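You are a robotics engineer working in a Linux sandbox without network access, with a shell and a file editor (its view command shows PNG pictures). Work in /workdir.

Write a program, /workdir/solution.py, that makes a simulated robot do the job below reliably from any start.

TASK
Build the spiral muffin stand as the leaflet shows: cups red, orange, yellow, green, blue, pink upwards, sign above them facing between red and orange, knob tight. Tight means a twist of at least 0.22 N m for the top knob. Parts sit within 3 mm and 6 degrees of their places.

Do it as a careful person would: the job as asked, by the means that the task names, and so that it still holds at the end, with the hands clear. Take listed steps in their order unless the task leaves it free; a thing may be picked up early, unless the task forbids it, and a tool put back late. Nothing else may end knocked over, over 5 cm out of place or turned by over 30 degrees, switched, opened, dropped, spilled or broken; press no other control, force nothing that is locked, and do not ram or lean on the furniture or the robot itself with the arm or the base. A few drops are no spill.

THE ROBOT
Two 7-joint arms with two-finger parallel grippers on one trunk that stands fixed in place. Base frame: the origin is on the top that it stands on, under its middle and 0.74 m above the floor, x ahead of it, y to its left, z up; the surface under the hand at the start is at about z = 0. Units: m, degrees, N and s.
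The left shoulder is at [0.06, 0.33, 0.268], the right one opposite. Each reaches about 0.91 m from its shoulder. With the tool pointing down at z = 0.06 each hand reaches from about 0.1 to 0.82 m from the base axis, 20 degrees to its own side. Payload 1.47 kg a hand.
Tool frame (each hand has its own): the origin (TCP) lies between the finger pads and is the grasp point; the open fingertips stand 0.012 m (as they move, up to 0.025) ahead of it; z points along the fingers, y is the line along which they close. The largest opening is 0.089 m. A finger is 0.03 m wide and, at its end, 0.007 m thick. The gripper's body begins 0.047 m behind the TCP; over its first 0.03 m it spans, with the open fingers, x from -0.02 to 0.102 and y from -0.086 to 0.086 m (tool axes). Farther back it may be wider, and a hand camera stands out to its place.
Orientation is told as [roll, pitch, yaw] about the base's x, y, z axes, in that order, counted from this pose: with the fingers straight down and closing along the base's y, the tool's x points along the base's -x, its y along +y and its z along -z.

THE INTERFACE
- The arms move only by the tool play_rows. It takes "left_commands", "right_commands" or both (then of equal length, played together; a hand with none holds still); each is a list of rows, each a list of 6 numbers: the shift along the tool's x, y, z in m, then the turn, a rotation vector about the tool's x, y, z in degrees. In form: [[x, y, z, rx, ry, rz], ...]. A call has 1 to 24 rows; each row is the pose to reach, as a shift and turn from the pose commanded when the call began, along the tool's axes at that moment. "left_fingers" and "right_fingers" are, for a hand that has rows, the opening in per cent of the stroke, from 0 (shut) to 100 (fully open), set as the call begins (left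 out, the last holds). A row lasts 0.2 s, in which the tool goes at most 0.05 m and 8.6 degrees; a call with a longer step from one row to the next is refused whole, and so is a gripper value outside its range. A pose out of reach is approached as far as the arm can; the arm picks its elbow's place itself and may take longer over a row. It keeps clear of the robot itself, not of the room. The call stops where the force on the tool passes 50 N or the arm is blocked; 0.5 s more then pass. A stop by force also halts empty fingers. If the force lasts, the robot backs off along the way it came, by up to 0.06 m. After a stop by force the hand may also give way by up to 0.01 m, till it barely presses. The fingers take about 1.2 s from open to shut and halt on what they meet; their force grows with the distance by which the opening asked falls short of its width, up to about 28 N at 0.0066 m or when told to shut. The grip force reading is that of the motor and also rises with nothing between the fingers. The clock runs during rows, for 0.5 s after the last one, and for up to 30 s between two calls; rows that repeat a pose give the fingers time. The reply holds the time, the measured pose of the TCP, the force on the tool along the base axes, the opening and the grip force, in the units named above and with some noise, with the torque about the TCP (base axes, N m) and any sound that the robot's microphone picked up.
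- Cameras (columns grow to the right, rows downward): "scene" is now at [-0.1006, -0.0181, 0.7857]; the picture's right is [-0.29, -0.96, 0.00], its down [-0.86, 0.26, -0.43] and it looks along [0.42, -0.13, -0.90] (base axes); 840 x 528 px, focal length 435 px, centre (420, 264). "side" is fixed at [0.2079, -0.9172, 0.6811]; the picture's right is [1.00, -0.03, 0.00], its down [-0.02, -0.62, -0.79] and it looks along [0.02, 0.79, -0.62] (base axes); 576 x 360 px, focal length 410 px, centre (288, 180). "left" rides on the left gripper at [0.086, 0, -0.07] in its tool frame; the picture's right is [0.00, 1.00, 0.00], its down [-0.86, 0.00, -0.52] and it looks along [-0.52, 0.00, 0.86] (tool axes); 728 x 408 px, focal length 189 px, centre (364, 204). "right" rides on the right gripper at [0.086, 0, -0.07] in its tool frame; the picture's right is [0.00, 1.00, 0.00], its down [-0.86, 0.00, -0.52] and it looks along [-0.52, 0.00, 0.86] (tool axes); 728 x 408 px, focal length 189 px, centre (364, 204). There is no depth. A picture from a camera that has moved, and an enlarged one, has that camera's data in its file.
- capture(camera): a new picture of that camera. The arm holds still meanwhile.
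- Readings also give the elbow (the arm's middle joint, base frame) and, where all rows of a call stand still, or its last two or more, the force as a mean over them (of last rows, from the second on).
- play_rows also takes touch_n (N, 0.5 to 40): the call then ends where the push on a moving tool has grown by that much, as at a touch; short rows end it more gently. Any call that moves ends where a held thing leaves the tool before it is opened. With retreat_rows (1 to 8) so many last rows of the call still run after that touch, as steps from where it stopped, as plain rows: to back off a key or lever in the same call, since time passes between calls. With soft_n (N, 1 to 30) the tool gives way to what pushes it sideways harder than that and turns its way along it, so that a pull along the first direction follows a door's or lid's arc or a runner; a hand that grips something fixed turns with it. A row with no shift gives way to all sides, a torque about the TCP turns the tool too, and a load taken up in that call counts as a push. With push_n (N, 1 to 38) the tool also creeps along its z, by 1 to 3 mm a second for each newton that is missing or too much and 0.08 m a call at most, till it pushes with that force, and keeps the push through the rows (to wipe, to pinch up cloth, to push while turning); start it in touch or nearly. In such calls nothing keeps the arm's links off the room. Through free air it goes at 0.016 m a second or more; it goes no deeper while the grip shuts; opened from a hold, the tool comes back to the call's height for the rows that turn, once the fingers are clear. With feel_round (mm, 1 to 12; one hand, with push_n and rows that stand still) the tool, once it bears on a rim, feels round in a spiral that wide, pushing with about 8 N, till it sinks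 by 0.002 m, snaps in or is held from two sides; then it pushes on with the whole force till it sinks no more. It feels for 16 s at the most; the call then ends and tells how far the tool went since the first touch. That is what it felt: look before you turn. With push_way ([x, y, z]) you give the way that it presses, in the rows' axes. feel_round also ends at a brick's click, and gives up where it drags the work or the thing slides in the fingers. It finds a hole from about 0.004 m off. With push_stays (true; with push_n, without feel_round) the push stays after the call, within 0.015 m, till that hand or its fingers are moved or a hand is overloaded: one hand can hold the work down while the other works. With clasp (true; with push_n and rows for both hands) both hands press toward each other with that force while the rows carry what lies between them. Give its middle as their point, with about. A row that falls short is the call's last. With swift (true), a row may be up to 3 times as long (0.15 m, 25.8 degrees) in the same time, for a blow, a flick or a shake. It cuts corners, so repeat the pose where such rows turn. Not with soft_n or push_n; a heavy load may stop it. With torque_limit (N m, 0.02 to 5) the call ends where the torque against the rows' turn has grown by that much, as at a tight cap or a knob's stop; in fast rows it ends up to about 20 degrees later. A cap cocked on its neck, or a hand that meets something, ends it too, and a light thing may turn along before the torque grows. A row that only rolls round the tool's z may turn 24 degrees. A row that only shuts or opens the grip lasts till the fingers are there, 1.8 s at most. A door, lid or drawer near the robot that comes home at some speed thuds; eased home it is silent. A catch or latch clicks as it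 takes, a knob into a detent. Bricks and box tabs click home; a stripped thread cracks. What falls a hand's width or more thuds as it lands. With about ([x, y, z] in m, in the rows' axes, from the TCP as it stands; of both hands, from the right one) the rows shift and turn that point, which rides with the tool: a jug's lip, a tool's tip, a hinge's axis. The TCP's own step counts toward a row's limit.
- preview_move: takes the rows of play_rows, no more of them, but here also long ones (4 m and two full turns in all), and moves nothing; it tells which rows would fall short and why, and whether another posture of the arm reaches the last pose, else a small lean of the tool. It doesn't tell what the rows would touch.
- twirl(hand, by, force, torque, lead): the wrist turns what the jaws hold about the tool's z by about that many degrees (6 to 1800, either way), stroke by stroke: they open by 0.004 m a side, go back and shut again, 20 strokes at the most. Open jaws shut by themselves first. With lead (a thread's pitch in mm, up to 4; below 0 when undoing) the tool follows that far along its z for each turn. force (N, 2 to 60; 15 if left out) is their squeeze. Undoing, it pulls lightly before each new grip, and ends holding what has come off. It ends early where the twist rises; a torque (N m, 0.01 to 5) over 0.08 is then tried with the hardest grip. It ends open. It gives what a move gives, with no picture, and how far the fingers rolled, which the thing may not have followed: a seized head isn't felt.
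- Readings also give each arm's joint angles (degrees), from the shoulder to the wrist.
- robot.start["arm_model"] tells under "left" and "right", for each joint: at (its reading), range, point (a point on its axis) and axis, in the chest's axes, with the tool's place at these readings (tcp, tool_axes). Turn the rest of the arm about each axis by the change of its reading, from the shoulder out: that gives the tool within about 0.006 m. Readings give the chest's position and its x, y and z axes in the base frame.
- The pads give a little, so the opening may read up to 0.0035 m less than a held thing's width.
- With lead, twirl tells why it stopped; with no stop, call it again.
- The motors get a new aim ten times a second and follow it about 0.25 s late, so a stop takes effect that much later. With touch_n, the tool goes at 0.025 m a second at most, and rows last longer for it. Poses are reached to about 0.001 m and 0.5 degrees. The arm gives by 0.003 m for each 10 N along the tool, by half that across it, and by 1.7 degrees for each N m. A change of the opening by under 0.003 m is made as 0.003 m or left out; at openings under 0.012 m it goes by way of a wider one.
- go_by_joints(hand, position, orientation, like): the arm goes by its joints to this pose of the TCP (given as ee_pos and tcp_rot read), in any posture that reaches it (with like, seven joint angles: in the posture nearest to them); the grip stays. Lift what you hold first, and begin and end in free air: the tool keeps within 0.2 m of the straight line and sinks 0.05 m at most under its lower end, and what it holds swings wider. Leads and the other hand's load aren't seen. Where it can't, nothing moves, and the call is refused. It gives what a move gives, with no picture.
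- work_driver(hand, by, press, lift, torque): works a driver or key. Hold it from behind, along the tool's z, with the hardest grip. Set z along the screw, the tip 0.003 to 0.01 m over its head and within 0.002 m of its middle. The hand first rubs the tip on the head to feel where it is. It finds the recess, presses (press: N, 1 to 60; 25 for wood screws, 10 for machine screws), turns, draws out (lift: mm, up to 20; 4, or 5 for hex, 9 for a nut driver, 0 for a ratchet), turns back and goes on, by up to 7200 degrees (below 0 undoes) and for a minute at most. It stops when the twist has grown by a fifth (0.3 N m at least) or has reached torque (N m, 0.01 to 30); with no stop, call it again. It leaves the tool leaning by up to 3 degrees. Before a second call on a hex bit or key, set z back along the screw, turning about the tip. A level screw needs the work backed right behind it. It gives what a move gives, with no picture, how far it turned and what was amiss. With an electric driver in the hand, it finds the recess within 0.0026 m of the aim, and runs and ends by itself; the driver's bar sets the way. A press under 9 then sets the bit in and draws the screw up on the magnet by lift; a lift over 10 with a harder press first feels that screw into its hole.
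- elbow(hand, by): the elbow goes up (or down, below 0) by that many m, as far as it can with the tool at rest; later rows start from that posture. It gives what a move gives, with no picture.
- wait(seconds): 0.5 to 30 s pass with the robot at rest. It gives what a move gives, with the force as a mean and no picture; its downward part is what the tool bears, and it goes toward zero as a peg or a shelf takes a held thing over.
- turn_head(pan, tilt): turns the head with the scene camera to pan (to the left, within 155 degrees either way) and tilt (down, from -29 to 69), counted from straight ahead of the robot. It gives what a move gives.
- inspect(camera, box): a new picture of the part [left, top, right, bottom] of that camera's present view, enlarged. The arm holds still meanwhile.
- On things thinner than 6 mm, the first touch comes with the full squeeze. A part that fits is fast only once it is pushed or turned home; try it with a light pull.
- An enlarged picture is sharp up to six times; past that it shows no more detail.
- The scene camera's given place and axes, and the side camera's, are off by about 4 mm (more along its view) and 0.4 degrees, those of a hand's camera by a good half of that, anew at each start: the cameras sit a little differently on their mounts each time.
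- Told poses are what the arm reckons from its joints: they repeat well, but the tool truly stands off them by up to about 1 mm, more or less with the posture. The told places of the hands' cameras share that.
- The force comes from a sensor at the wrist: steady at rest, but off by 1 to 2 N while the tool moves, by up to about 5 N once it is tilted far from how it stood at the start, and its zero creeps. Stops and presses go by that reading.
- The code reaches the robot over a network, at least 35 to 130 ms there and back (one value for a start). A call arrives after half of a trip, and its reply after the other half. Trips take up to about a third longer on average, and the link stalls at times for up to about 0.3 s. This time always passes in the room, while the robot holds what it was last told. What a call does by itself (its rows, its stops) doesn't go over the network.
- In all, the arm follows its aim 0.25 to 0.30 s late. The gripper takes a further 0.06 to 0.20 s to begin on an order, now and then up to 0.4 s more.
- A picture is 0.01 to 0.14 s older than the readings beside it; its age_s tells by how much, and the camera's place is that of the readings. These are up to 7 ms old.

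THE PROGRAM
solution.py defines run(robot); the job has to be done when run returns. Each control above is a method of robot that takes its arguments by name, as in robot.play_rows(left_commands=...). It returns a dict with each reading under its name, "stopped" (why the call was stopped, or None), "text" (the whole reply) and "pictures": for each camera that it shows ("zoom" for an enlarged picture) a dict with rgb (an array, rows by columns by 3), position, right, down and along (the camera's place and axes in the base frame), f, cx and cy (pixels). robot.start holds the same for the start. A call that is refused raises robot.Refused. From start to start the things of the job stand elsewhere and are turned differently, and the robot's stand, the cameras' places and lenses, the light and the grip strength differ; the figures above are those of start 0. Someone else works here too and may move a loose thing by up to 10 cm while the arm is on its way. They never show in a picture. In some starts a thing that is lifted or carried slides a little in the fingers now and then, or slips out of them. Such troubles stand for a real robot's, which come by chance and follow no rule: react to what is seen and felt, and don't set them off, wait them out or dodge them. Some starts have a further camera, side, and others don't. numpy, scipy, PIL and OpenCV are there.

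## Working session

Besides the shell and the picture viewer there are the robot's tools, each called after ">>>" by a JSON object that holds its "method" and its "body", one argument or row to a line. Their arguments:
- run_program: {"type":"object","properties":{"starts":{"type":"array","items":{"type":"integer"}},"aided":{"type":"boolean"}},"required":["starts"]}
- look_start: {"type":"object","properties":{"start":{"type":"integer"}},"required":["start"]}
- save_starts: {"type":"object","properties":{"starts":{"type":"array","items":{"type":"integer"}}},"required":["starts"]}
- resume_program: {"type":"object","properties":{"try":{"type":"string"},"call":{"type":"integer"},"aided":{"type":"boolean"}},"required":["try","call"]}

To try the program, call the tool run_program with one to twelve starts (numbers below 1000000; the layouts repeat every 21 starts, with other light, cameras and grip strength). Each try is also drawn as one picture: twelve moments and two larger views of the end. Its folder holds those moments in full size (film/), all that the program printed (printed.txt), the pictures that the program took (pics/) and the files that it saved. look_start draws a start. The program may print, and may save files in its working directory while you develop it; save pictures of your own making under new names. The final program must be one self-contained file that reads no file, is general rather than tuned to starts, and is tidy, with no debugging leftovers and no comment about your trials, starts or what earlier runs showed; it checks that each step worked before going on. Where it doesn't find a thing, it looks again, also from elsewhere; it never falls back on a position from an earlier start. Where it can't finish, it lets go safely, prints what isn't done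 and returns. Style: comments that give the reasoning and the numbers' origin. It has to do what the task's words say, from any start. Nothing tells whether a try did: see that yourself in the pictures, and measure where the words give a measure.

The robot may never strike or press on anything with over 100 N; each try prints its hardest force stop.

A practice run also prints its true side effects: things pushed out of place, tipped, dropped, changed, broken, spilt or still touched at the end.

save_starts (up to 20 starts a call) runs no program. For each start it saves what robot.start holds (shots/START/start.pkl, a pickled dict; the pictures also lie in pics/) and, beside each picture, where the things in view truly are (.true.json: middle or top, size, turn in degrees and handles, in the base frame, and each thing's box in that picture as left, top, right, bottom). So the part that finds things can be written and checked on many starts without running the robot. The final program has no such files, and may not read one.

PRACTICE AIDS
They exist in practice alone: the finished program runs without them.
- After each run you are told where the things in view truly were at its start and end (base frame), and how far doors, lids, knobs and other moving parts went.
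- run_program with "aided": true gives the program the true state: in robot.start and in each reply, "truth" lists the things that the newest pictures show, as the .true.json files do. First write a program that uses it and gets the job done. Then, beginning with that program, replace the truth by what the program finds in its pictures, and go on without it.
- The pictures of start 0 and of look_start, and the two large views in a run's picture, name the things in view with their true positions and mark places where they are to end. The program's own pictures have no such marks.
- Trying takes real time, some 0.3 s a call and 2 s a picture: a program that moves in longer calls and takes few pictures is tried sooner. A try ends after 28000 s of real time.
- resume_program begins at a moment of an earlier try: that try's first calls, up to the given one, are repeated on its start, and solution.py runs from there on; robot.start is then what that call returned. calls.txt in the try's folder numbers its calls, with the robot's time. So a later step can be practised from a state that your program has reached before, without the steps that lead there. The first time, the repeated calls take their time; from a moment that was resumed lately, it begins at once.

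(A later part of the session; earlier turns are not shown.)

```bash
cd /workdir; cat src/c_parts.py src/d_arm.py
```

```text
# ---------------------------------------------------------------------------------------------
# The kit. Sizes were measured in enlarged pictures of the parts and between the fingers. A
# part's frame lies in the middle of its underside, with x along an arm or out of the sign's face.
# ---------------------------------------------------------------------------------------------
POST_FLATS, HOLE_FLATS = 14.0, 14.4  # mm across the flats: 0.2 mm and 3 degrees of play
POST_SHOULDER, POST_TIP = 0.223, 0.243  # where the full hexagon ends, and the stud on top of it
FOOT_TOP = 0.022
PEG_OUT, PEG_SEAT = 0.085, 0.0065  # a cup's place on its arm
COLOURS = ("red", "orange", "yellow", "green", "blue", "pink")


@dataclass(eq=False)
class Kind:
    shape: Shape
    bulk: list  # upright cylinders that enclose it: x, y, radius, height in mm
    height: float  # of the piece that the fingers hold
    width: float = 0.0  # between the fingers
    floor: float = 0.002  # the fingers stay this far over its underside
    period: float = 0.0  # the turn after which it looks the same; 0 if it is round
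    middle: float = 0.0  # x of the middle between the fingers


def ring_shape(radius, height, chamfer, hole_yaw=0.0):
    profile = [(radius, chamfer), (radius, height - chamfer), (radius - chamfer, height)]
    return Shape().turned(profile).outline(hexagon(HOLE_FLATS, height, hole_yaw))


def post_shape():
    shape = Shape().prism(hexagon(POST_FLATS, 22), hexagon(POST_FLATS, 223))
    shape.prism(hexagon(POST_FLATS, 223), hexagon(8.8, 229.3))
    return shape.turned([(4, 229.3), (4, 240), (3, 243)])


POST = Kind(post_shape(), [(0, 0, 8.1, 243)], POST_TIP, period=60)
FOOT = Kind(Shape(6).turned([(82, 0), (82, 13)]),
            [(0, 0, 82, 15), (0, 0, 65, 19), (0, 0, 40, 22)], FOOT_TOP)
THICK = Kind(ring_shape(18, 18, 0.9), [(0, 0, 18, 18)], 0.018, 0.036, period=60)
THIN = Kind(ring_shape(15, 8, 0.6), [(0, 0, 15, 8)], 0.008, 0.030, period=60)
ARM = Kind(ring_shape(15, 26, 0.6).box((12, 75), (-8, 8), (0, 5.8))
           .turned([(13, 0), (13, 7)], 85).turned([(3.8, 7), (2.9, 16)], 85),
           [(0, 0, 15, 26), (85, 0, 13, 7), (85, 0, 4, 16)] + [(x, 0, 9, 6) for x in range(20, 75, 12)],
           0.026, 0.030, floor=0.009, period=360)  # held above its bar, so from any side
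SIGN = Kind(ring_shape(15, 26, 0.6, 30).box((14.5, 17.5), (-38, 38), (0, 26)),
            [(0, 0, 15, 26)] + [(16, y, 5, 26) for y in range(-36, 37, 12)],
            0.026, 0.0325, floor=0.009, period=360, middle=0.00125)
CUP = Kind(Shape().turned([(13, 0), (13, 10)]).turned([(25.5, 10.5), (28.7, 28)]).circle(27.3, 28),
           [(0, 0, 29, 28)], 0.028, 0.0575, floor=0.010)
KNOB = Kind(Shape().turned([(11, 0), (11, 16.5)]).turned([(17, 16.5), (17, 27.5), (12, 31.5)]),
            [(0, 0, 17, 32)], 0.0275, 0.034, floor=0.014)
TIN = Kind(Shape(6).turned([(99, 0), (99, 86)]), [(0, 0, 103, 92), (0, 0, 16, 115)], 0.086)
KIT = {"foot": FOOT, "thick collar": THICK, "arm": ARM, "sign": SIGN, "thin collar": THIN, "knob": KNOB,
       **{colour + " cup": CUP for colour in COLOURS}, "red tin": TIN, "green tin": TIN}


@dataclass(eq=False)
class Part:
    name: str
    kind: Kind
    pose: np.ndarray

    def solids(self):
        """Its bulk as the planner's solids (see gap_to)."""
        bulk = np.array(self.kind.bulk) / 1000
        middles = apply(self.pose, bulk * (1, 1, 0, 0.5) @ np.eye(4)[:, [0, 1, 3]])
        sine = np.sin(np.radians(lean_of(self.pose)))
        radius, half = bulk[:, 2], bulk[:, 3] / 2
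        return np.c_[middles, radius + half * sine, half + radius * sine, 0 * half]


class Group:
    """Parts that stand firmly together, as one shape in the given frame."""

    def __init__(self, parts, frame):
        self.members = [(part.kind.shape, inverse(frame) @ part.pose) for part in parts]

    def edges(self, eye):
        found = []
        for shape, pose in self.members:
            points, tangents = shape.edges(apply(inverse(pose), eye))
            edges = np.c_[apply(pose, points), tangents @ pose[:3, :3].T]
            for other, place in self.members:
                if place is not pose:
                    edges = edges[~other.hides(apply(inverse(place), edges[:, :3]), apply(inverse(place), eye))]
            found.append(edges)
        return np.hsplit(np.concatenate(found), 2)


# ---------------------------------------------------------------------------------------------
# The gripper, in its tool frame, from the robot's data and from side views.
# ---------------------------------------------------------------------------------------------
STROKE = 0.0887
PAD_HALF = 0.016


def tip_ahead(opening):
    """How far the fingertips stand ahead of the TCP: they swing on 55 mm links as they shut."""
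    return np.sqrt(0.055 ** 2 - (0.0355 - (STROKE - opening) / 2) ** 2) - 0.030


@functools.cache
def hand_boxes(opening):
    """The hand as boxes (x, y and z ranges in mm): body, block, camera, strut, plug, flange, fingers."""
    boxes = [((-20, 29), (-50, 50), (-80, -48)), ((-37, 37), (-50, 50), (-152, -80)),
             ((-56, -32), (-16, 16), (-120, -83)), ((72, 108), (-13, 13), (-100, -66)),
             ((37, 80), (-8, 8), (-130, -95)), ((-15, 15), (-55, 55), (-175, -152)), ((-38, 38), (-38, 38), (-240, -152))]
    pad, tip = 500 * opening, 1000 * tip_ahead(opening)
    for thick, back, front in ((7, 9, 0), (14, 36, 9), (34, 60, 36), (44, 110, 60)):
        for side in (-1, 1):
            boxes.append(((-16, 16), sorted((side * pad, side * (pad + thick))), (tip - back, tip - front)))
    return boxes


@functools.cache
def hand_shape(opening):
    """What of the hand can stand in its own camera's view: the body and the fingers."""
    shape, boxes = Shape(50), hand_boxes(opening)
    for box in boxes[:1] + boxes[-8:]:
        shape.box(*box)
    return shape


@functools.cache
def hand_balls(opening):
    """The hand as balls (x, y, z, radius) that fill its boxes and bulge a little towards the edges."""
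    balls = []
    for box in np.array(hand_boxes(opening)):
        radius = np.diff(box).min() / 2
        steps = [np.linspace(low + radius, high - radius, int(np.ceil((high - low) / radius / 1.4 - 0.5)))
                 for low, high in box]
        balls += [(*centre, radius + min(0.2 * radius, 3)) for centre in itertools.product(*steps)]
    return np.array(balls) / 1000


def grasp_of(kind, azimuth, tilt):
    """The tool's pose in a part's frame. The fingers lean by tilt towards azimuth, with the
    camera behind them. The part's top meets the pads' middle line, as deep as its floor allows."""
    axes = turn("z", azimuth) @ turn("y", -tilt) @ TOOL_DOWN
    tilt = np.radians(tilt)
    depth = (kind.height - kind.floor - PAD_HALF * abs(np.sin(tilt))) / np.cos(tilt)
    return pose_of((kind.middle, 0, kind.height) - axes[:, 2] * (tip_ahead(kind.width) - depth), axes)


# ---------------------------------------------------------------------------------------------
# The arms: where their links are, and which joint angles reach a pose.
# ---------------------------------------------------------------------------------------------
# Capsules round the right arm's links as pictures show them: the joint that carries it (from 0),
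# its two ends from that joint with the arm upright, and its radius, in mm. The left is mirrored.
CAPSULES = [
    (0, (0, 0, -250), (0, 0, 0), 47), (0, (0, 0, 0), (0, 100, 0), 48),
    (1, (0, 100, 0), (0, 100, 110), 45), (1, (0, 100, 110), (0, 0, 110), 47), (1, (0, 0, 110), (0, 0, 200), 47),
    (2, (0, 0, -90), (52, 0, 0), 48), (2, (52, 0, 0), (52, -90, 0), 44),
    (3, (0, -90, 0), (-78, -90, 80), 40), (3, (-78, -90, 80), (-78, 0, 80), 44), (3, (-78, 0, 80), (-78, 0, 180), 44),
    (4, (0, 0, -160), (0, 0, -130), 42), (4, (0, 0, -130), (0, -70, -60), 35),
    (4, (0, -70, -60), (0, -70, 0), 36), (4, (0, -70, 0), (0, 0, 0), 40),
    (5, (0, 0, 0), (-76, 0, 0), 42), (5, (-76, 0, -10), (-76, 0, 0), 40)]


def balls_along(a, b, radius):
    """A capsule as balls, three quarters of their radius apart (metres from millimetres)."""
    count = int(np.ceil(np.linalg.norm(np.subtract(b, a)) / (0.75 * radius))) + 1
    return np.c_[np.linspace(a, b, count), np.full(count, radius)] / 1000


def turns_about(axis, angles):
    """Rotation matrices about one unit axis, for an array of angles."""
    cross = np.cross(np.eye(3), axis)
    angles = np.radians(angles)[..., None, None]
    return np.eye(3) + np.sin(angles) * cross + (1 - np.cos(angles)) * (cross @ cross)


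class Arm:
    def __init__(self, model, chest):
        # Turn the told chain back, joint by joint, to the upright arm at which all readings are 0.
        points, axes = np.array(model["point"]) + chest, unit(np.array(model["axis"]))
        tcp, tool = np.array(model["tcp"]) + chest, np.array(model["tool_axes"]).T
        for i, reading in enumerate(model["at"]):
            back = turns_about(axes[i], -reading)
            points[i + 1:] = (points[i + 1:] - points[i]) @ back.T + points[i]
            axes[i + 1:] = axes[i + 1:] @ back.T
            tcp, tool = back @ (tcp - points[i]) + points[i], back @ tool
        self.shoulder, self.axes, self.tool = points[0], axes.round(), tool.round()
        self.offsets = np.diff(np.r_[points, [tcp]], axis=0) * (1, 0, 1)
        self.low, self.high = np.array(model["range"]).T
        self.hand = self.axes[0, 2]  # +1 for the right arm, -1 for its mirror image
        balls = [balls_along(a, b, radius) * (1, self.hand, 1, 1) for _, a, b, radius in CAPSULES]
        self.links = np.repeat([capsule[0] for capsule in CAPSULES], [len(b) for b in balls])
        self.centres, self.radii = np.concatenate(balls)[:, :3], np.concatenate(balls)[:, 3]

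    def frames(self, joints):
        """For rows of joint angles: the poses of the seven links and of the tool."""
        joints = np.atleast_2d(joints)
        frames = np.tile(np.eye(4), (len(joints), 8, 1, 1))
        axes, place = np.eye(3), self.shoulder
        for i in range(7):
            axes = axes @ turns_about(self.axes[i], joints[:, i])
            frames[:, i, :3, :3], frames[:, i, :3, 3] = axes, place
            place = place + axes @ self.offsets[i]
        frames[:, 7, :3, :3], frames[:, 7, :3, 3] = axes @ self.tool, place
        return frames

    def balls(self, frames):
        own = frames[:, self.links]
        return (own[..., :3, :3] @ self.centres[..., None])[..., 0] + own[..., :3, 3]

    def slack(self, joints):
        """Degrees to the nearest end of a joint's range, a stretched elbow or a straight wrist
        (where the arm loses a direction). The elbow's offsets make it stretched at 23 degrees."""
        ends = np.minimum(joints - self.low, self.high - joints).min(-1)
        return np.minimum(ends, np.minimum(joints[..., 3] - 35, np.abs(joints[..., 5]) + 5))

    def postures(self, tools):
        """Joint angles that reach these tool poses, and the index of the pose for each.

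        The spare joint is taken to be the last one. Its angle fixes the wrist point, whose
        distance from the shoulder fixes the elbow's angle; the arm then swivels about the line
        between them until the forearm is square to the wrist's axis (two ways)."""
        index, last, way = (grid.ravel() for grid in np.meshgrid(
            np.arange(len(tools)), np.arange(-165, 166, 5.0), (-1, 1), indexing="ij"))
        flange = tools[index, :3, :3] @ self.tool.T
        wrist = flange @ turns_about(self.axes[6], -last)
        line = tools[index, :3, 3] - flange @ self.offsets[6] - wrist @ self.offsets[5] - self.shoulder
        upper, fore = self.offsets[:3].sum(0), self.offsets[3:5].sum(0)
        cosine = ((line ** 2).sum(1) - upper @ upper - fore @ fore) / (2 * np.hypot(*upper[::2]) * np.hypot(*fore[::2]))
        elbow = np.degrees(np.arccos(cosine.clip(-1, 1)) + np.arctan2(*upper[::2]) - np.arctan2(*fore[::2]))
        bend = turns_about(self.axes[3], elbow)
        own = unit(upper + bend @ fore)
        own = np.stack([own, np.broadcast_to(self.axes[3], own.shape), np.cross(own, self.axes[3])], 2)
        forearm = (bend[:, None, :, 2] @ own)[:, 0]
        line, hinge = unit(line), wrist[:, :, 1]
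        along = (line * hinge).sum(1)
        swivel = -forearm[:, 0] * along / (forearm[:, 2] * np.sqrt(1 - along ** 2) + 1e-12)
        first = unit(hinge - along[:, None] * line)
        third = swivel[:, None] * first + (way * np.sqrt((1 - swivel ** 2).clip(0)))[:, None] * np.cross(line, first)
        found = (np.abs(cosine) < 1) & (np.abs(swivel) < 1)
        top = (np.stack([line, np.cross(third, line), third], 2) @ own.transpose(0, 2, 1))[found]
        rest = (top @ bend[found]).transpose(0, 2, 1) @ wrist[found]
        joints = np.degrees(np.c_[
            np.arctan2(top[:, 1, 2], top[:, 0, 2]), np.arccos(top[:, 2, 2].clip(-1, 1)),
            np.arctan2(top[:, 2, 1], -top[:, 2, 0]), np.radians(elbow[found]),
            np.arctan2(-rest[:, 0, 1], rest[:, 1, 1]), np.arctan2(-rest[:, 2, 0], rest[:, 2, 2])])
        joints = np.c_[joints * (self.hand, 1, self.hand, 1, self.hand, 1), last[found]]
        # The upper arm lies the same with the shoulder turned half round and bent the other way.
        joints = np.r_[joints, wrap(joints * (1, -1, 1, 1, 1, 1, 1) + (180, 0, 180, 0, 0, 0, 0))]
        return joints, np.tile(index[found], 2)

    def follow(self, joints, tools):
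        """The joint angles after rows to these nearby poses: the arm takes the least joint motion.
        A pose that is missed by 2 mm or more gives angles out of every range."""
        for _ in range(4):
            frames = self.frames(joints)
            axes = (frames[:, :7, :3, :3] @ self.axes[..., None])[..., 0]
            levers = frames[:, 7:, :3, 3] - frames[:, :7, :3, 3]
            rates = np.concatenate([np.cross(axes, levers), axes], 2)
            twist = Rotation.from_matrix(tools[:, :3, :3] @ frames[:, 7, :3, :3].transpose(0, 2, 1))
            miss = np.c_[tools[:, :3, 3] - frames[:, 7, :3, 3], twist.as_rotvec()]
            step = rates @ np.linalg.solve(rates.transpose(0, 2, 1) @ rates + 1e-5 * np.eye(6), miss[..., None])
            joints = joints + np.degrees(step[..., 0]).clip(-20, 20)
        return np.where(np.abs(miss).max(1, keepdims=True) < 0.002, joints, 360.0)
```

```bash
cd /workdir; cat src/e_room.py src/g_rig.py dev/hooks.py
```

```text
# ---------------------------------------------------------------------------------------------
# The room: the robot keeps clear of itself only, so every move is checked here first.
# ---------------------------------------------------------------------------------------------
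FAR = 0.04  # wider gaps are all the same to the planner
CELL, CORNER, CELLS = 0.01, np.array([-0.4, -1.2, 0.0]), (140, 240, 46)  # the map of clutter
TALLEST = 0.35  # the leaflet, 0.3 m high, is the tallest thing on the table


def gap_to(points, solids):
    """Distance to solids: upright cylinders (middle, radius, half height), padded by a sixth number."""
    offset = points - solids[..., :3]
    side = np.hypot(offset[..., 0], offset[..., 1]) - solids[..., 3]
    rise = np.abs(offset[..., 2]) - solids[..., 4]
    return np.hypot(side.clip(0), rise.clip(0)) + np.maximum(side, rise).clip(None, 0) - solids[..., 5]


def as_solids(centres, radii):
    return np.concatenate([centres, np.broadcast_to(np.c_[0 * radii, 0 * radii, radii], centres.shape)], -1)


def least_gap(centres, radii, solids):
    """For each row of balls, the least gap to the solids (one set for all rows, or one each)."""
    solids = np.broadcast_to(solids, (len(centres),) + solids.shape[-2:])
    middle = centres.mean(1, keepdims=True)
    spread = (np.linalg.norm(centres - middle, axis=2) + radii).max(1, keepdims=True)
    rows, near = np.nonzero(gap_to(middle, solids) < spread + FAR)
    gaps = np.full(len(centres), FAR)
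    for at in range(0, len(rows), 4000):
        row, solid = rows[at:at + 4000], near[at:at + 4000]
        np.minimum.at(gaps, row, (gap_to(centres[row], solids[row, solid, None]) - radii).min(1))
    return gaps


def carry(poses, points):
    """Points (one set, or one for each pose) carried by each of the poses."""
    return points @ poses[:, :3, :3].transpose(0, 2, 1) + poses[:, None, :3, 3]


# The trunk as pictures show it: pedestal, its foot, the plate on it, the mast, the head.
TRUNK = np.concatenate([balls_along((60, 0, 120), (-70, 0, 120), 26), balls_along((-20, 0, 120), (-180, 0, 750), 25),
                        balls_along((-180, 0, 790), (-110, 0, 790), 60)])
TRUNK = np.r_[as_solids(TRUNK[:, :3], TRUNK[:, 3]), [(0, 0, 0.06, 0.05, 0.06, 0), (0, 0, 0.005, 0.06, 0.005, 0)]]


class Room:
    def __init__(self, rig):
        self.rig, self.arms = rig, rig.arms
        self.parts = []  # all that is known to stand on the table or on the stand
        self.waiting = {hand: rig.joints(hand) for hand in HANDS}  # each arm's posture while the other moves
        self.random = np.random.default_rng(0)
        plinths = [(*arm.shoulder[:2], 0.006, 0.063, 0.006, 0) for arm in self.arms.values()]
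        sockets = [(arm.shoulder[0] - 0.065, arm.shoulder[1], 0.03, 0.03, 0.03, 0) for arm in self.arms.values()]
        self.trunk = np.r_[TRUNK, plinths, sockets]
        self.set_clutter(np.zeros(CELLS[:2]))

    def set_clutter(self, heights):
        """Takes the heights of all that is no part of the job: tins, leaflet, walls."""
        self.heights = heights
        free = (np.arange(CELLS[2]) + 0.5) * CELL > heights[..., None]
        self.clutter = np.ones(CELLS) if free.all() else (ndimage.distance_transform_edt(free) - 0.5) * CELL

    def clutter_gap(self, centres, radii):
        cells = np.moveaxis((centres - CORNER) / CELL - 0.5, -1, 0)
        return (ndimage.map_coordinates(self.clutter, cells, order=1, mode="nearest") - radii).min(-1)

    def solids(self, spared=()):
        return np.concatenate([np.empty((0, 6))] + [part.solids() for part in self.parts if part not in spared])

    def body(self, hand, joints):
        """That arm's links and its open hand, as solids."""
        arm, balls = self.arms[hand], hand_balls(STROKE)
        frames = arm.frames(joints)
        return as_solids(arm.balls(frames)[0], arm.radii), as_solids(apply(frames[0, 7], balls[:, :3]), balls[:, 3])

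    def others(self, hand):
        """The robot without that arm."""
        return np.concatenate([self.trunk, *self.body(OTHER[hand], self.waiting[OTHER[hand]])])

    def hand_gaps(self, hand, tools, opening, load, spared=(), rise=0.0):
        """Gaps of the hand and its load (points in the tool frame) to the room and to the rest of
        the robot, on the whole way straight up by rise."""
        sweep = np.array([0, 0, -rise / 2, 0, rise / 2, 0])
        solids, others = self.solids(spared) + sweep, self.others(hand) + sweep
        balls = hand_balls(opening)
        centres, radii = carry(tools, balls[:, :3]), balls[:, 3]
        room = np.minimum(least_gap(centres, radii, solids), self.clutter_gap(centres, radii))
        if load is not None:
            # A part may pass closer than the hand may: the kit leaves it little more room itself.
            points, column = carry(tools, load), np.r_[self.arms[hand].shoulder[:2], 0.15, 0.047, 0.16, 0]
            gap = least_gap(points, 0.0, np.r_[solids, others, [column + sweep]])
            room = np.minimum(room, np.minimum(gap, self.clutter_gap(points, 0.0)) + 0.005)
        return room, least_gap(centres, radii, others)

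    def link_gaps(self, hand, joints, opening, load=None):
        """Gaps of the arm's links to the room and to the robot, the arm's own hand included."""
        arm, solids, others = self.arms[hand], self.solids(), self.others(hand)
        frames = arm.frames(joints)
        centres = arm.balls(frames)
        own = as_solids(centres, arm.radii)
        swings = (arm.links > 0) | (arm.centres[:, 1] != 0)  # all but the column
        room = np.minimum(self.clutter_gap(centres[:, swings], arm.radii[swings]),
                          (centres[:, swings, 2] - arm.radii[swings]).min(1))
        robot = np.full(len(frames), FAR)
        for links, behind in (((0, 1), -1), ((2, 3), 0), ((4, 5), 1)):
            group = swings & np.isin(arm.links, links)
            balls = centres[:, group], arm.radii[group]
            room = np.minimum(room, least_gap(*balls, solids))
            robot = np.minimum(robot, least_gap(*balls, others))
            robot = np.minimum(robot, least_gap(*balls, own[:, arm.links <= behind]))
        balls = hand_balls(opening)
        off_wrist = own[:, (arm.links < 4) | (arm.centres[:, 2] < -0.09)]
        robot = np.minimum(robot, least_gap(carry(frames[:, 7], balls[:, :3]), balls[:, 3], off_wrist))
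        if load is not None:
            room = np.minimum(room, least_gap(carry(frames[:, 7], load), -0.008, own[:, swings & (arm.links < 4)]))
        return room, robot

    def posture_costs(self, hand, joints, opening, load=None):
        """Low for roomy postures, endless for those under the margins. The links keep 12 mm from
        the room, since the arm's posture is foreseen only to a degree or two."""
        room, robot = self.link_gaps(hand, joints, opening, load)
        slack = self.arms[hand].slack(joints)
        costs = 3 * np.exp(-room / 0.012) + 2 * np.exp(-robot / 0.012) + 2 * np.exp(-slack.clip(0) / 12)
        costs += 0.1 * ((joints[:, [0, 2, 4]] / (120, 90, 60)) ** 2).sum(1)  # an untwisted arm is preferred
        return np.where((room > 0.012) & (robot > 0.004) & (slack > 8), costs, np.inf)

    def visits(self, hand, goals, rise, opening, loads=None, spared=()):
        """For each tool pose: the cost of coming straight down to it from rise above, and the
        joint angles to begin with. The hand may touch the spared parts."""
        arm = self.arms[hand]
        room, robot = self.hand_gaps(hand, goals, opening, loads, spared, rise)
        hand_costs = 3 * np.exp(-room / 0.008) + 2 * np.exp(-robot / 0.012)
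        fits = np.flatnonzero((room > 0.004) & (robot > 0.004))
        best, entries = np.full(len(goals), np.inf), np.zeros((len(goals), 7))
        joints, index = arm.postures(goals[fits])
        usable = (arm.slack(joints) > 8) & (joints[:, 5] > 0) & (np.abs(joints[:, 0]) < 150)
        joints, index = joints[usable], fits[index[usable]]
        if not len(index):
            return best, entries
        costs = self.posture_costs(hand, joints, opening)
        order = np.lexsort((costs, index))
        rank = np.arange(len(order)) - np.searchsorted(index[order], index[order])
        keep = order[np.isin(rank, (0, 1, 3, 6)) & np.isfinite(costs[order])]  # a few unlike ones for each goal
        joints, index, costs = joints[keep], index[keep], costs[keep]
        for height in np.linspace(0, rise, int(np.ceil(rise / 0.045)) + 1)[1:] if len(keep) else ():
            joints = arm.follow(joints, goals[index] + pose_of((0, 0, height)) - np.eye(4))
            costs = np.maximum(costs, self.posture_costs(hand, joints, opening, None if loads is None else loads[index]))
        for i in np.argsort(-costs):
            best[index[i]], entries[index[i]] = costs[i] + hand_costs[index[i]], joints[i]
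        return best, entries

    def route(self, hand, goal, load=None):
        """Joint angles between which the arm can go straight, from where it stands to the goal."""
        arm, start, opening = self.arms[hand], self.rig.joints(hand), self.rig.opening(hand)
        levers = np.array([1.0, 1.0, 0.7, 0.7, 0.4, 0.5, 0.25])  # how far each joint swings the hand

        def gaps(joints):
            tools = arm.frames(joints)[:, 7]
            room, robot = np.minimum(self.hand_gaps(hand, tools, opening, load), self.link_gaps(hand, joints, opening, load))
            return np.c_[np.minimum(room, tools[:, 2, 3] - 0.04), robot, -0.04 * tools[:, 2, 2]]

        ends = np.array([start, goal])
        at_ends = gaps(ends) - 0.002

        def free(joints):
            """30 mm from the room and 12 mm from the robot, with the fingers pointing downwards;
            near an end that has less, the margin grows from there."""
            away = np.linalg.norm((joints[:, None] - ends) * levers, axis=2)
            margins = (at_ends + 0.0003 * away[..., None]).min(1).clip(None, (0.03, 0.012, 0.012))
            return (gaps(joints) > margins).all(1) & (np.minimum(joints - arm.low, arm.high - joints) > 0).all(1)

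        # A lazy road map: the two ends, the same lifted, and more and more widely scattered postures.
        nodes, lifted, checked = ends, ends, {}
        for _ in range(4):
            lifted = arm.follow(lifted, arm.frames(lifted)[:, 7] + pose_of((0, 0, 0.07)) - np.eye(4))
            nodes = np.r_[nodes, lifted[free(lifted)]]
        for scatter in (0, 10, 20, 30, 45, 60):
            pairs = nodes[self.random.integers(len(nodes), size=(2, 2 * scatter + 1))]
            new = pairs[0] + self.random.random((2 * scatter + 1, 1)) * (pairs[1] - pairs[0])
            new += self.random.normal(0, scatter, new.shape)
            nodes = np.r_[nodes, new[free(new)]]
            lengths = np.linalg.norm((nodes[:, None] - nodes) * levers, axis=2)
            weights = lengths + 10
            for edge in (edge for edge, passable in checked.items() if not passable):
                weights[edge] = weights[edge[::-1]] = np.inf
            for _ in range(150):
                before = dijkstra(weights, indices=1, return_predecessors=True)[1]
                if before[0] < 0:
                    break
                path = [0]
                while path[-1] != 1:
                    path.append(before[path[-1]])
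                for edge in zip(path, path[1:]):
                    if edge not in checked:
                        checked[edge] = free(np.linspace(*nodes[list(edge)], int(lengths[edge] / 1.5) + 3)).all()
                    if not checked[edge]:
                        weights[edge] = weights[edge[::-1]] = np.inf
                        break
                else:
                    return nodes[path]
        return None


# ---------------------------------------------------------------------------------------------
# The robot's controls and readings, in terms of poses.
# ---------------------------------------------------------------------------------------------
class Trouble(Exception):
    """A step did not work out; it may be tried again in another way."""


class Rig:
    def __init__(self, robot):
        self.robot, self.state = robot, dict(robot.start)
        chest = np.array(robot.start["chest position"])
        self.arms = {hand: Arm(robot.start["arm_model"][hand], chest) for hand in HANDS}
        self.lenses = {camera: View(picture, camera) for camera, picture in robot.start["pictures"].items()}
        self.eyes = {hand: inverse(self.tool(hand)) @ self.lenses[hand].told for hand in HANDS}
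        self.mounts = {camera: np.zeros(6) for camera in self.lenses}  # errors of the told places

    def call(self, control, **arguments):
        """Gives the reason why the call was stopped, or None."""
        try:
            self.state.update({"stopped": None, **getattr(self.robot, control)(**arguments)})
        except self.robot.Refused as refusal:
            raise Trouble(f"{control} was refused: {refusal}") from None
        return self.state["stopped"]

    def tool(self, hand):
        return pose_of(self.state[hand + "_ee_pos"], turn("xyz", self.state[hand + "_tcp_rot"]) @ TOOL_DOWN)

    def joints(self, hand):
        return np.array(self.state[hand + "_joint angles"])

    def width(self, hand):
        return self.state[hand + "_width"]

    def opening(self, hand):
        return round(self.width(hand), 3)

    def force(self, hand):
        return np.array(self.state[hand + "_wrist_force"])

    def rows(self, hand, target, step):
        """A straight line of rows. They count from the commanded pose; reckoning them from the
        measured one takes out the arm's steady error."""
        change = change_of(inverse(self.tool(hand)) @ target)
        count = int(np.ceil(max(np.linalg.norm(change[:3]) / step, np.linalg.norm(change[3:]) / 6, 1e-6)))
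        return np.linspace(0, change, min(count, 23) + 1)[1:].tolist()

    def glide(self, hand, target, step=0.025, **options):
        rows = self.rows(hand, target, step)
        return self.call("play_rows", **{hand + "_commands": rows + rows[-1:]}, **options)

    def reaches(self, hand, target):
        self.call("preview_move", **{hand + "_commands": self.rows(hand, target, 0.025)})
        return "short" not in self.state["text"]

    def jaws(self, hand, opening):
        self.call("play_rows", **{hand + "_commands": [[0.0] * 6], hand + "_fingers": min(100.0, 100 * opening / STROKE)})

    def swing(self, hand, start, goal):
        """Goes straight in joint angles, in pieces so short that the tool's way is nearly straight too."""
        tools = self.arms[hand].frames(np.linspace(start, goal, 3))[:, 7]
        if np.linalg.norm(tools[1, :3, 3] - tools[::2, :3, 3].mean(0)) > 0.04 or np.abs(goal - start).max() > 150:
            self.swing(hand, start, (start + goal) / 2)
            return self.swing(hand, (start + goal) / 2, goal)
        angles = Rotation.from_matrix(tools[2, :3, :3] @ TOOL_DOWN).as_euler("xyz", degrees=True)
        stop = self.call("go_by_joints", hand=hand, position=tools[2, :3, 3].tolist(),
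                         orientation=angles.tolist(), like=goal.tolist())
        if stop or np.abs(self.joints(hand) - goal).max() > 12:
            raise Trouble(f"the {hand} arm did not arrive ({stop})")

    def photo(self, camera, point=None, radius=0.0):
        """A new picture; with a point, enlarged till a ball of that radius round it just fits."""
        lens = self.lenses[camera]
        if point is None:
            self.call("capture", camera=camera)
            self.lenses[camera] = View(self.state["pictures"][camera], camera, self.mounts[camera], lens.wood)
            return self.lenses[camera]
        local = apply(inverse(self.tool(camera) @ self.eyes[camera] if camera in HANDS else lens.told), point)
        # Things look larger towards the edge of a wide picture; detail ends at six times.
        share = np.clip(2 * radius * lens.f * np.linalg.norm(local) / local[2] ** 2 / lens.size[1], 1 / 6, 1)
        half = share * lens.size / 2
        middle = lens.pixels(local).clip(half, lens.size - half)
        self.call("inspect", camera=camera, box=np.r_[middle - half, middle + half].round().astype(int).tolist())
        return View(self.state["pictures"]["zoom"], camera, self.mounts[camera], lens.wood)


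import pickle, time, traceback
_LOG = open("log.txt", "w"); _S = {"rig": None, "truth": {}, "n": 0, "t0": time.time()}
def _fmt(a):
    if isinstance(a, np.ndarray):
        if a.shape == (4, 4): return "<%.1f %.1f %.1f y%.1f l%.1f>" % (*a[:3, 3] * 1000, yaw_of(a), lean_of(a))
        if a.shape == (6,): return "[%.2f %.2f %.2f mm %.2f %.2f %.2f]" % (*a[:3] * 1000, *a[3:])
        return "[" + " ".join("%.4g" % x for x in a.ravel().round(4)) + "]"
    return "%.4g" % a if isinstance(a, (float, np.floating)) else str(a)
def trace(*a):
    r = _S["rig"]; _LOG.write("%6.1f #%d %s\n" % (r.state["time"] if r else 0, _S.get("calls", 0), " ".join(map(_fmt, a)))); _LOG.flush()
def trace_fit(tag, views, shape, pose):
    for v in views:
        im = v.rgb[..., ::-1].copy()
        for u in v.edges(shape, pose)[1]: cv2.circle(im, (int(round(u[0] * 4)), int(round(u[1] * 4))), 4, (0, 255, 0), -1, cv2.LINE_AA, 2)
        _S["n"] += 1; cv2.putText(im, "%d %s" % (_S["n"], tag), (3, 16), 0, .6, (0, 255, 255), 2); cv2.imwrite("fit%03d.jpg" % _S["n"], im, [1, 88])
    keep = [dict(rgb=cv2.imencode(".png", v.rgb)[1], f=v.f, centre=v.centre, told=v.told, pose=v.pose, wood=v.wood, camera=v.camera, balls=v.balls,
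                 blockers=[(_name_of(s), p) for s, p in v.blockers]) for v in views]
    members = [(_name_of(s), p) for s, p in getattr(shape, "members", [(shape, np.eye(4))])]
    pickle.dump(dict(tag=tag, views=keep, members=members, pose=pose, truth=_S["rig"].state.get("truth")), open("fit%03d.pkl" % _S["n"], "wb"))
def _name_of(shape):
    for n, k in {**KIT, "post": POST}.items():
        if k.shape is shape: return n
    return ("hand", [o for o in np.arange(0, 91) / 1000 if _S["hands"].get(round(o, 3)) is shape])
_S["hands"] = {}
_hand_shape = hand_shape
def hand_shape(o):
    _S["hands"][round(o, 3)] = _hand_shape(o); return _hand_shape(o)
def trace_stock(found, names, views):
    miss = list(names); [miss.remove(p.name) for p in found]; E = []
    for p in found:
        c = [t for t in _S["truth"].values() if p.name in t["name"]]
        if c: E.append(min(np.linalg.norm(np.array(t["centre"][:2]) - apply(p.pose, (0.0415 if p.name == "arm" else 0, 0, 0))[:2]) for t in c) * 1000)
    trace("stock", len(views), "views; missing", miss, "errors", np.round(E, 1))
    for v in views:
        im = v.rgb[..., ::-1].copy()
        for p in found:
            for u in v.edges(p.kind.shape, p.pose)[1][::3]: cv2.circle(im, (int(round(u[0] * 4)), int(round(u[1] * 4))), 2, (0, 255, 0), -1, cv2.LINE_AA, 2)
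        _S["n"] += 1; cv2.putText(im, "%d stock" % _S["n"], (3, 16), 0, .6, (0, 255, 255), 2); cv2.imwrite("fit%03d.jpg" % _S["n"], im, [1, 88])
_call = Rig.call
def _logged_call(self, control, **arguments):
    _S["rig"] = self; _S["calls"] = _S.get("calls", 0) + 1
    stop = _call(self, control, **arguments)
    if control in ("capture", "inspect"):
        for t in self.state.get("truth") or []: _S["truth"][(t["name"], tuple(np.round(t["centre"], 2)))] = t
    if stop and "as much as was asked" not in stop: trace("   STOP", control, stop)
    if "sound" in self.state and self.state["sound"]: trace("   SOUND", self.state.pop("sound"))
    return stop
Rig.call = _logged_call
_run = run
def run(robot):
    try: _run(robot)
    except Exception: trace(traceback.format_exc()); print("EXC", traceback.format_exc()[-300:])
    trace("END real %.0f s" % (time.time() - _S["t0"]))
```

```bash
cd /workdir; cat src/f_view.py src/f_yfind.py
```

```text
# ---------------------------------------------------------------------------------------------
# Pictures. Colours count as logarithms (lightness, red over green, yellow over blue) and against
# the table's wood, so that neither a camera's brightness nor its cast matters.
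# ---------------------------------------------------------------------------------------------
MIX = np.float32([[1 / 3, 1 / 3, 1 / 3], [1, -1, 0], [0.5, 0.5, -1]])
TINTS = [  # medians of each material, some also under glare; brass counts as yellow
    ("wood", 0, 0, 0), ("cream", 0.55, -0.18, -0.29), ("grey", 0, -0.26, -0.39), ("black", -0.65, -0.27, -0.38),
    ("yellow", -0.1, 0.01, 0.55), ("yellow", -0.6, 0.17, 0.6), ("orange", -0.3, 0.36, 0.62),
    ("red", -0.2, 0.58, 0.04), ("red", 0, 0.36, -0.08), ("pink", 0.1, 0.28, -0.32),
    ("green", -0.3, -0.62, -0.15), ("green", 0, -0.47, -0.22), ("blue", 0, -0.45, -0.85)]
TINT_WEIGHTS = np.float32([0.35, 1.6, 1.0])  # shade changes lightness most, and red over green least


def sample(image, pixels):
    """The image at a two-dimensional array of pixel positions."""
    return cv2.remap(image, pixels.astype(np.float32), None, cv2.INTER_LINEAR, borderMode=cv2.BORDER_REPLICATE)


class View:
    def __init__(self, picture, camera, mount=np.zeros(6), wood=None):
        self.camera, self.rgb = camera, picture["rgb"]
        self.smooth = cv2.GaussianBlur(self.rgb.astype(np.float32) + 10, (0, 0), 1.2)
        self.colours = cv2.transform(np.log(self.smooth), MIX)
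        self.size = np.array(self.rgb.shape[1::-1])
        self.f, self.centre = picture["f"], np.array([picture["cx"], picture["cy"]]) - 0.5
        axes = np.c_[picture["right"], picture["down"], picture["along"]]
        self.told = pose_of(picture["position"], Rotation.from_matrix(axes).as_matrix())
        self.pose = self.told @ nudge(mount)
        self.blockers, self.balls = [], np.empty((0, 6))  # shapes with their poses; the robot's links
        self.tool, self.fields, self.sightings = None, {}, {}
        self.wood = self.find_wood() if wood is None else wood

    def from_tool(self):
        """A hand's view in its tool's frame, in which the fingers and their load stand still."""
        own = copy.copy(self)
        own.pose, own.balls = inverse(self.tool) @ self.pose, self.balls[:0]
        own.blockers = [(shape, inverse(self.tool) @ pose) for shape, pose in self.blockers]
        return own

    def pixels(self, local):
        return self.centre + self.f * local[..., :2] / np.maximum(local[..., 2:], 1e-4)

    def project(self, points):
        return self.pixels(apply(inverse(self.pose), points))

    def scale(self, point):
        """Pixels to a metre at that point."""
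        return self.f / max(apply(inverse(self.pose), point)[2], 0.02)

    def sees(self, points, blockers=()):
        pixels, eye = self.project(points), self.pose[:3, 3]
        seen = ((pixels > 3) & (pixels < self.size - 4)).all(1)
        for shape, pose in [*self.blockers, *blockers]:
            seen[seen] = ~shape.hides(apply(inverse(pose), points[seen]), apply(inverse(pose), eye))
        if len(self.balls):
            sight, centres = points[seen] - eye, self.balls[:, :3] - eye
            along, length = unit(sight) @ centres.T, np.linalg.norm(sight, axis=1, keepdims=True)
            crossed = (centres ** 2).sum(1) - along ** 2 < self.balls[:, 5] ** 2
            seen[seen] = ~(crossed & (along > 0) & (along < length)).any(1)
        return seen

    def edges(self, shape, pose):
        """The shape's edge points in view (own frame), their pixels, and the edges' normals there."""
        points, tangents = shape.edges(apply(inverse(pose), self.pose[:3, 3]))
        seen = self.sees(apply(pose, points))
        points, tangents = points[seen], tangents[seen]
        pixels = self.project(apply(pose, points))
        along = unit(self.project(apply(pose, points + 1e-4 * tangents)) - pixels)
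        return points, pixels, along[:, ::-1] * (-1, 1)

    def match(self, pixels, normals, reach):
        """Along each normal, within reach: the offset to the likeliest edge, and its steepness."""
        steps = np.arange(-reach - 2, reach + 3.0)
        across, aside = pixels[:, None] + steps[:, None] * normals[:, None], (normals[:, ::-1] * (2, -2))[:, None]
        profile = sum(sample(self.smooth, across + side * aside) for side in (-1, 0, 1))
        profile = profile / profile.mean(1, keepdims=True) @ MIX.T  # a logarithm would draw edges to their dark side
        slope = np.linalg.norm(profile[:, 2:] - profile[:, :-2], axis=2) / 2
        before, here, after, steps = slope[:, :-2], slope[:, 1:-1], slope[:, 2:], steps[2:-2]
        worth = np.sqrt(here * (here >= before) * (here > after)) * np.exp(-0.7 * (steps / reach) ** 2)
        best = np.arange(len(worth)), worth.argmax(1)
        top = 0.5 * (before - after)[best] / np.minimum((before - 2 * here + after)[best], -1e-9)
        return steps[best[1]] + top.clip(-0.5, 0.5), here[best] * (worth[best] > 0)

    def field(self, shrink):
        """The picture's edges at a smaller size: for each pixel the cosine and sine of twice their
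        direction, fading for slopes under 0.04 a pixel, which the wood's grain stays below."""
        if shrink not in self.fields:
            small = cv2.GaussianBlur(self.colours, (0, 0), 0.8 * shrink - 0.7)[::shrink, ::shrink]
            down, right = np.gradient(small, axis=(0, 1))
            twice = np.dstack([(right ** 2 - down ** 2).sum(2), 2 * (right * down).sum(2)])
            self.fields[shrink] = twice / ((right ** 2 + down ** 2).sum(2, keepdims=True) + 0.04 ** 2)
        return self.fields[shrink]

    def find_wood(self):
        """The colour of the table's middle, from what is brownish there."""
        grid = np.mgrid[0.1:0.5:0.01, -0.6:0.6:0.01, 0:1].reshape(3, -1).T
        colours = sample(self.colours, self.project(grid[self.sees(grid)])[None])[0]
        return np.median(colours[(np.abs(colours[:, 1:] - (0.21, 0.42)) < (0.14, 0.25)).all(1)], 0)

    def tints(self):
        """Each pixel's material. The wood's sheen and shade are followed across the picture."""
        known = np.float32([tint[1:] for tint in TINTS])
        colours = self.colours - self.wood
        for _ in range(2):
            bare = np.exp(-(((colours * TINT_WEIGHTS)[::8, ::8] / 0.14) ** 2).sum(2, keepdims=True))
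            drift = cv2.GaussianBlur(np.dstack([colours[::8, ::8] * bare, bare]), (0, 0), 5)
            colours = colours - cv2.resize(drift[..., :3] / (drift[..., 3:] + 0.03), tuple(self.size))
        nearest = (colours @ (known * TINT_WEIGHTS ** 2).T - ((known * TINT_WEIGHTS) ** 2).sum(1) / 2).argmax(2)
        return nearest.astype(np.uint8)

    def painted(self, paints, points):
        """For each point: 1 where the picture shows one of these materials."""
        table = np.float32([tint[0] in paints for tint in TINTS])
        pixels = self.project(points).round().astype(int)
        inside = ((pixels >= 0) & (pixels < self.size)).all(-1)
        columns, rows = np.moveaxis(pixels.clip(0, self.size - 1), -1, 0)
        return table[self.tints[rows, columns]] * inside

    def shows(self, part):
        """The share of the part that is in view."""
        return self.sees(apply(part.pose, part.kind.shape.points[::5])).mean()


def search(view, shape, poses, reach, step, plane=np.eye(3)[:2]):
    """Shifts each pose within reach along the plane's two axes. Gives the one at which the
    shape's edges lie best on the picture's, after its score, which runs up to 1."""
    shrink = int(max(1, round(view.scale(poses[0][:3, 3]) * step / 1.5)))
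    field = view.field(shrink)
    steps = np.linspace(-reach, reach, 2 * int(reach / step) + 1)
    shifts = np.array(list(itertools.product(steps, steps))) @ plane
    best = 0.0, poses[0]
    for pose in poses:
        points, _, normals = view.edges(shape, pose)
        if len(points) >= 20:
            keep = np.linspace(0, len(points) - 1, min(len(points), 200)).astype(int)
            (cos, sin), pixels = normals[keep].T, view.project(apply(pose, points[keep]) + shifts[:, None])
            scores = (sample(field, pixels / shrink) * np.c_[cos ** 2 - sin ** 2, 2 * cos * sin]).sum(2).mean(1)
            best = max(best, (scores.max(), shifted(pose, shifts[scores.argmax()])), key=lambda pair: pair[0])
    return best


def refine(views, shape, pose, play, reach=0.002, mount_play=np.zeros(6)):
    """Fits a shape to the edges in the views. play tells how far its shift and turn may be off
    (0 keeps one as it is), mount_play the same for the camera's mount. Gives the pose, the share
    of its edges that the pictures bear out, and the change of the mount."""
    play, change, support = np.r_[play, mount_play], np.zeros(12), 0.0
    free = np.flatnonzero(play)

    def relative(view, change):
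        return inverse(view.pose @ nudge(change[6:])) @ pose @ nudge(change[:6])

    for narrowing in (1, 1, 0.6, 0.35, 0.2, 0.1, 0.1):
        normal, pull, borne_out = np.eye(len(free)), -change[free] / play[free], [np.zeros(1)]
        for view in views:
            points, pixels, normals = view.edges(shape, view.pose @ relative(view, change))
            if not len(points):
                continue
            window = max(3, int(narrowing * reach * view.scale(apply(pose, points.mean(0)))))
            offsets, slopes = view.match(pixels, normals, window)
            moved = [view.pixels(apply(relative(view, change + 0.01 * play * (np.arange(12) == i)), points)) for i in free]
            rates = 100 * ((np.array(moved) - pixels) * normals).sum(2).T
            # Faint and far-off edges count little. Neighbours along an edge err together, so
            # each counts as good to 3 pixels only.
            weights = slopes ** 2 / (slopes ** 2 + 0.03 ** 2) / (1 + (offsets / (0.35 * window)) ** 2) / 3 ** 2
            normal += rates.T @ (weights[:, None] * rates)
            pull += rates.T @ (weights * offsets)
            borne_out.append((slopes > 0.015) & (np.abs(offsets) < max(1.2, 0.6 * window)))
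        change[free] += play[free] * np.linalg.solve(normal, pull)
        support = np.concatenate(borne_out).mean()
    return pose @ nudge(change[:6]), support, change[6:]


def on_table(kind, shift, angle):
    """The play of a thing that stands flat."""
    return np.array([shift, shift, 0, 0, 0, angle if kind.period else 0])


def paints_of(name):
    """The materials that a thing shows; glare makes dark things look paler."""
    special = {"foot": ("grey", "cream", "black"), "arm": ("cream",), "sign": ("black", "grey")}
    return special.get(name, (name.split()[0],) if name.split()[0] in COLOURS else ("yellow",))


RING = heading(np.arange(0, 360, 30.0))


@functools.cache
def probes_of(kind):
    """Points on a kind's top, and points on the table 9 mm outside it."""
    tops = np.concatenate([RING * 0.7 * r + (x, y, h) for x, y, r, h in kind.bulk]) / 1000
    margin = np.concatenate([RING * (r + 9) + (x, y, 0) for x, y, r, _ in kind.bulk]) / 1000
    return tops, margin[gap_to(margin[:, None], Part("", kind, np.eye(4)).solids()).min(1) > 0.007]


def likeness(view, part):
    """How well a view bears out a part on the table: its edges lie on the picture's, it has its
    colour, and bare table lies round it. True parts score 0.6 to 0.95."""
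    kind, pose, (tops, margin) = part.kind, part.pose, probes_of(part.kind)
    margin = apply(pose, margin[~kind.shape.hides(margin, apply(inverse(pose), view.pose[:3, 3]))])
    bare = view.painted(["wood"], margin[view.sees(margin)])
    shares = view.painted(paints_of(part.name), apply(pose, tops)).mean(), bare.sum() / (len(bare) + 1), view.shows(part)
    score = search(view, kind.shape, [pose], 0, 0.0015)[0] * np.prod(np.minimum(1, np.divide(shares, (0.6, 0.65, 0.8))))
    if kind in (THICK, THIN, KNOB, ARM):
        # A hole, a third darker than its rim or more, tells a collar from the knob and a hub from a peg.
        middle, rim = (np.median(sample(view.colours, view.project(apply(pose, RING * r + kind.height * UP))[None])[0, :, 0])
                       for r in (0.003, 0.0115))
        score *= 1 if (rim - middle > 0.2) == (kind is not KNOB) else 0.5
    return score


def spot(view, name):
    """All that might be the named thing, standing on the table, as (score, part). Patches of its
    colour propose places, and its edges settle them."""
    kind, paints, cell, found = KIT[name], paints_of(name), 0.003, []
    radius, (tops, margin) = kind.bulk[0][2] / 1000, probes_of(kind)
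    grid = np.moveaxis(np.mgrid[-0.1:0.8:cell, -0.95:0.95:cell, 0:1], 0, -1)[:, :, 0]
    patch = np.float32(ndimage.binary_fill_holes(view.painted(paints, grid + 0.7 * kind.height * UP)))
    patch = cv2.GaussianBlur(patch, (0, 0), 0.6 * radius / cell)
    around = cv2.GaussianBlur(view.painted(["wood"], grid), (0, 0), (radius + 0.015) / cell)
    seeds = grid[(patch == ndimage.maximum_filter(patch, int(radius / cell))) & (patch > 0.3) & (around > 0.25)]
    turns = np.arange(0, kind.period or 1, 6.0 if kind.period > 60 else 20.0)
    for seed in seeds[view.sees(seeds + kind.height * UP)]:
        poses = np.array([upright(*seed, yaw) for yaw in turns])
        shares = view.painted(paints, carry(poses, tops)).mean(1) * view.painted(["wood"], carry(poses, margin)).mean(1)
        if shares.max() > 0.2:
            score, pose = search(view, kind.shape, poses[shares > shares.max() - 0.2], 0.008 + 0.3 * radius, 0.0015)
            if score > 0.25:
                part = Part(name, kind, refine([view], kind.shape, pose, on_table(kind, 0.005, 10), 0.004)[0])
                found.append((likeness(view, part), part))
    return found


def take_stock(views, names):
    """Finds the named things (a name may repeat) on the table; those not seen are left out.
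    All views that show a place vote on it, and the likeliest thing takes it."""
    ranked, found, names = [], [], list(names)
    for name in sorted(set(names)):
        for view in views:
            if name not in view.sightings:
                view.sightings[name] = spot(view, name)
        sightings = [view.sightings[name] for view in views]
        for score, part in itertools.chain(*sightings):
            votes = [max([vote for vote, other in seen if apart(other.pose, part.pose) < 0.015], default=0)
                     for view, seen in zip(views, sightings) if view.shows(part) > 0.8]
            ranked.append((np.mean(votes + [score]), part))
    for score, part in sorted(ranked, key=lambda pair: -pair[0]):
        overlaps = any(gap_to(part.solids()[:, None, :3], other.solids()).min() < 0.002 for other in found)
        if score > 0.45 and part.name in names and not overlaps:
            found.append(part)
            names.remove(part.name)
    return found


def map_clutter(views, parts):
    """The heights of what is not known by its shape: wherever no view shows bare table, something
    as tall as the leaflet may stand. A wall runs right behind the table; at its ends the arms may
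    overhang it by 0.2 m."""
    grid = np.moveaxis(np.mgrid[:CELLS[0], :CELLS[1], :1], 0, -1)[:, :, 0] * CELL + CORNER + (CELL / 2, CELL / 2, 0)
    bare, seen = np.zeros((2,) + CELLS[:2], bool)
    large = [(part.kind.shape, part.pose) for part in parts if part.kind in (TIN, FOOT)]
    for view in views:
        shown = view.sees(grid.reshape(-1, 3), large).reshape(seen.shape)
        bare |= ndimage.binary_opening(shown & (view.painted(["wood"], grid) > 0), np.ones((2, 2)))
        seen |= shown
    for part in parts:
        bare |= gap_to(grid[:, :, None], part.solids()).min(2) < 0.015
    x, y = grid[:, 0, 0], grid[0, :, 1]
    along = y[bare[(x > 0) & (x < 0.5)].sum(0) > 15]  # the table: rows and columns with 0.15 m of wood
    depth = x[bare[:, (y > along[0]) & (y < along[-1])].sum(1) > 15][-1]
    on_it = (x > 0)[:, None] & (y > along[0] + 0.03) & (y < along[-1] - 0.03)
    covered = ndimage.binary_opening(seen & ~bare & on_it, np.ones((5, 5)))
    heights = TALLEST * ndimage.binary_closing(covered, np.ones((7, 7)))  # some print looks like wood
    heights[x > depth] = heights[:, (y < along[0] - 0.2) | (y > along[-1] + 0.2)] = np.inf
    return heights
```

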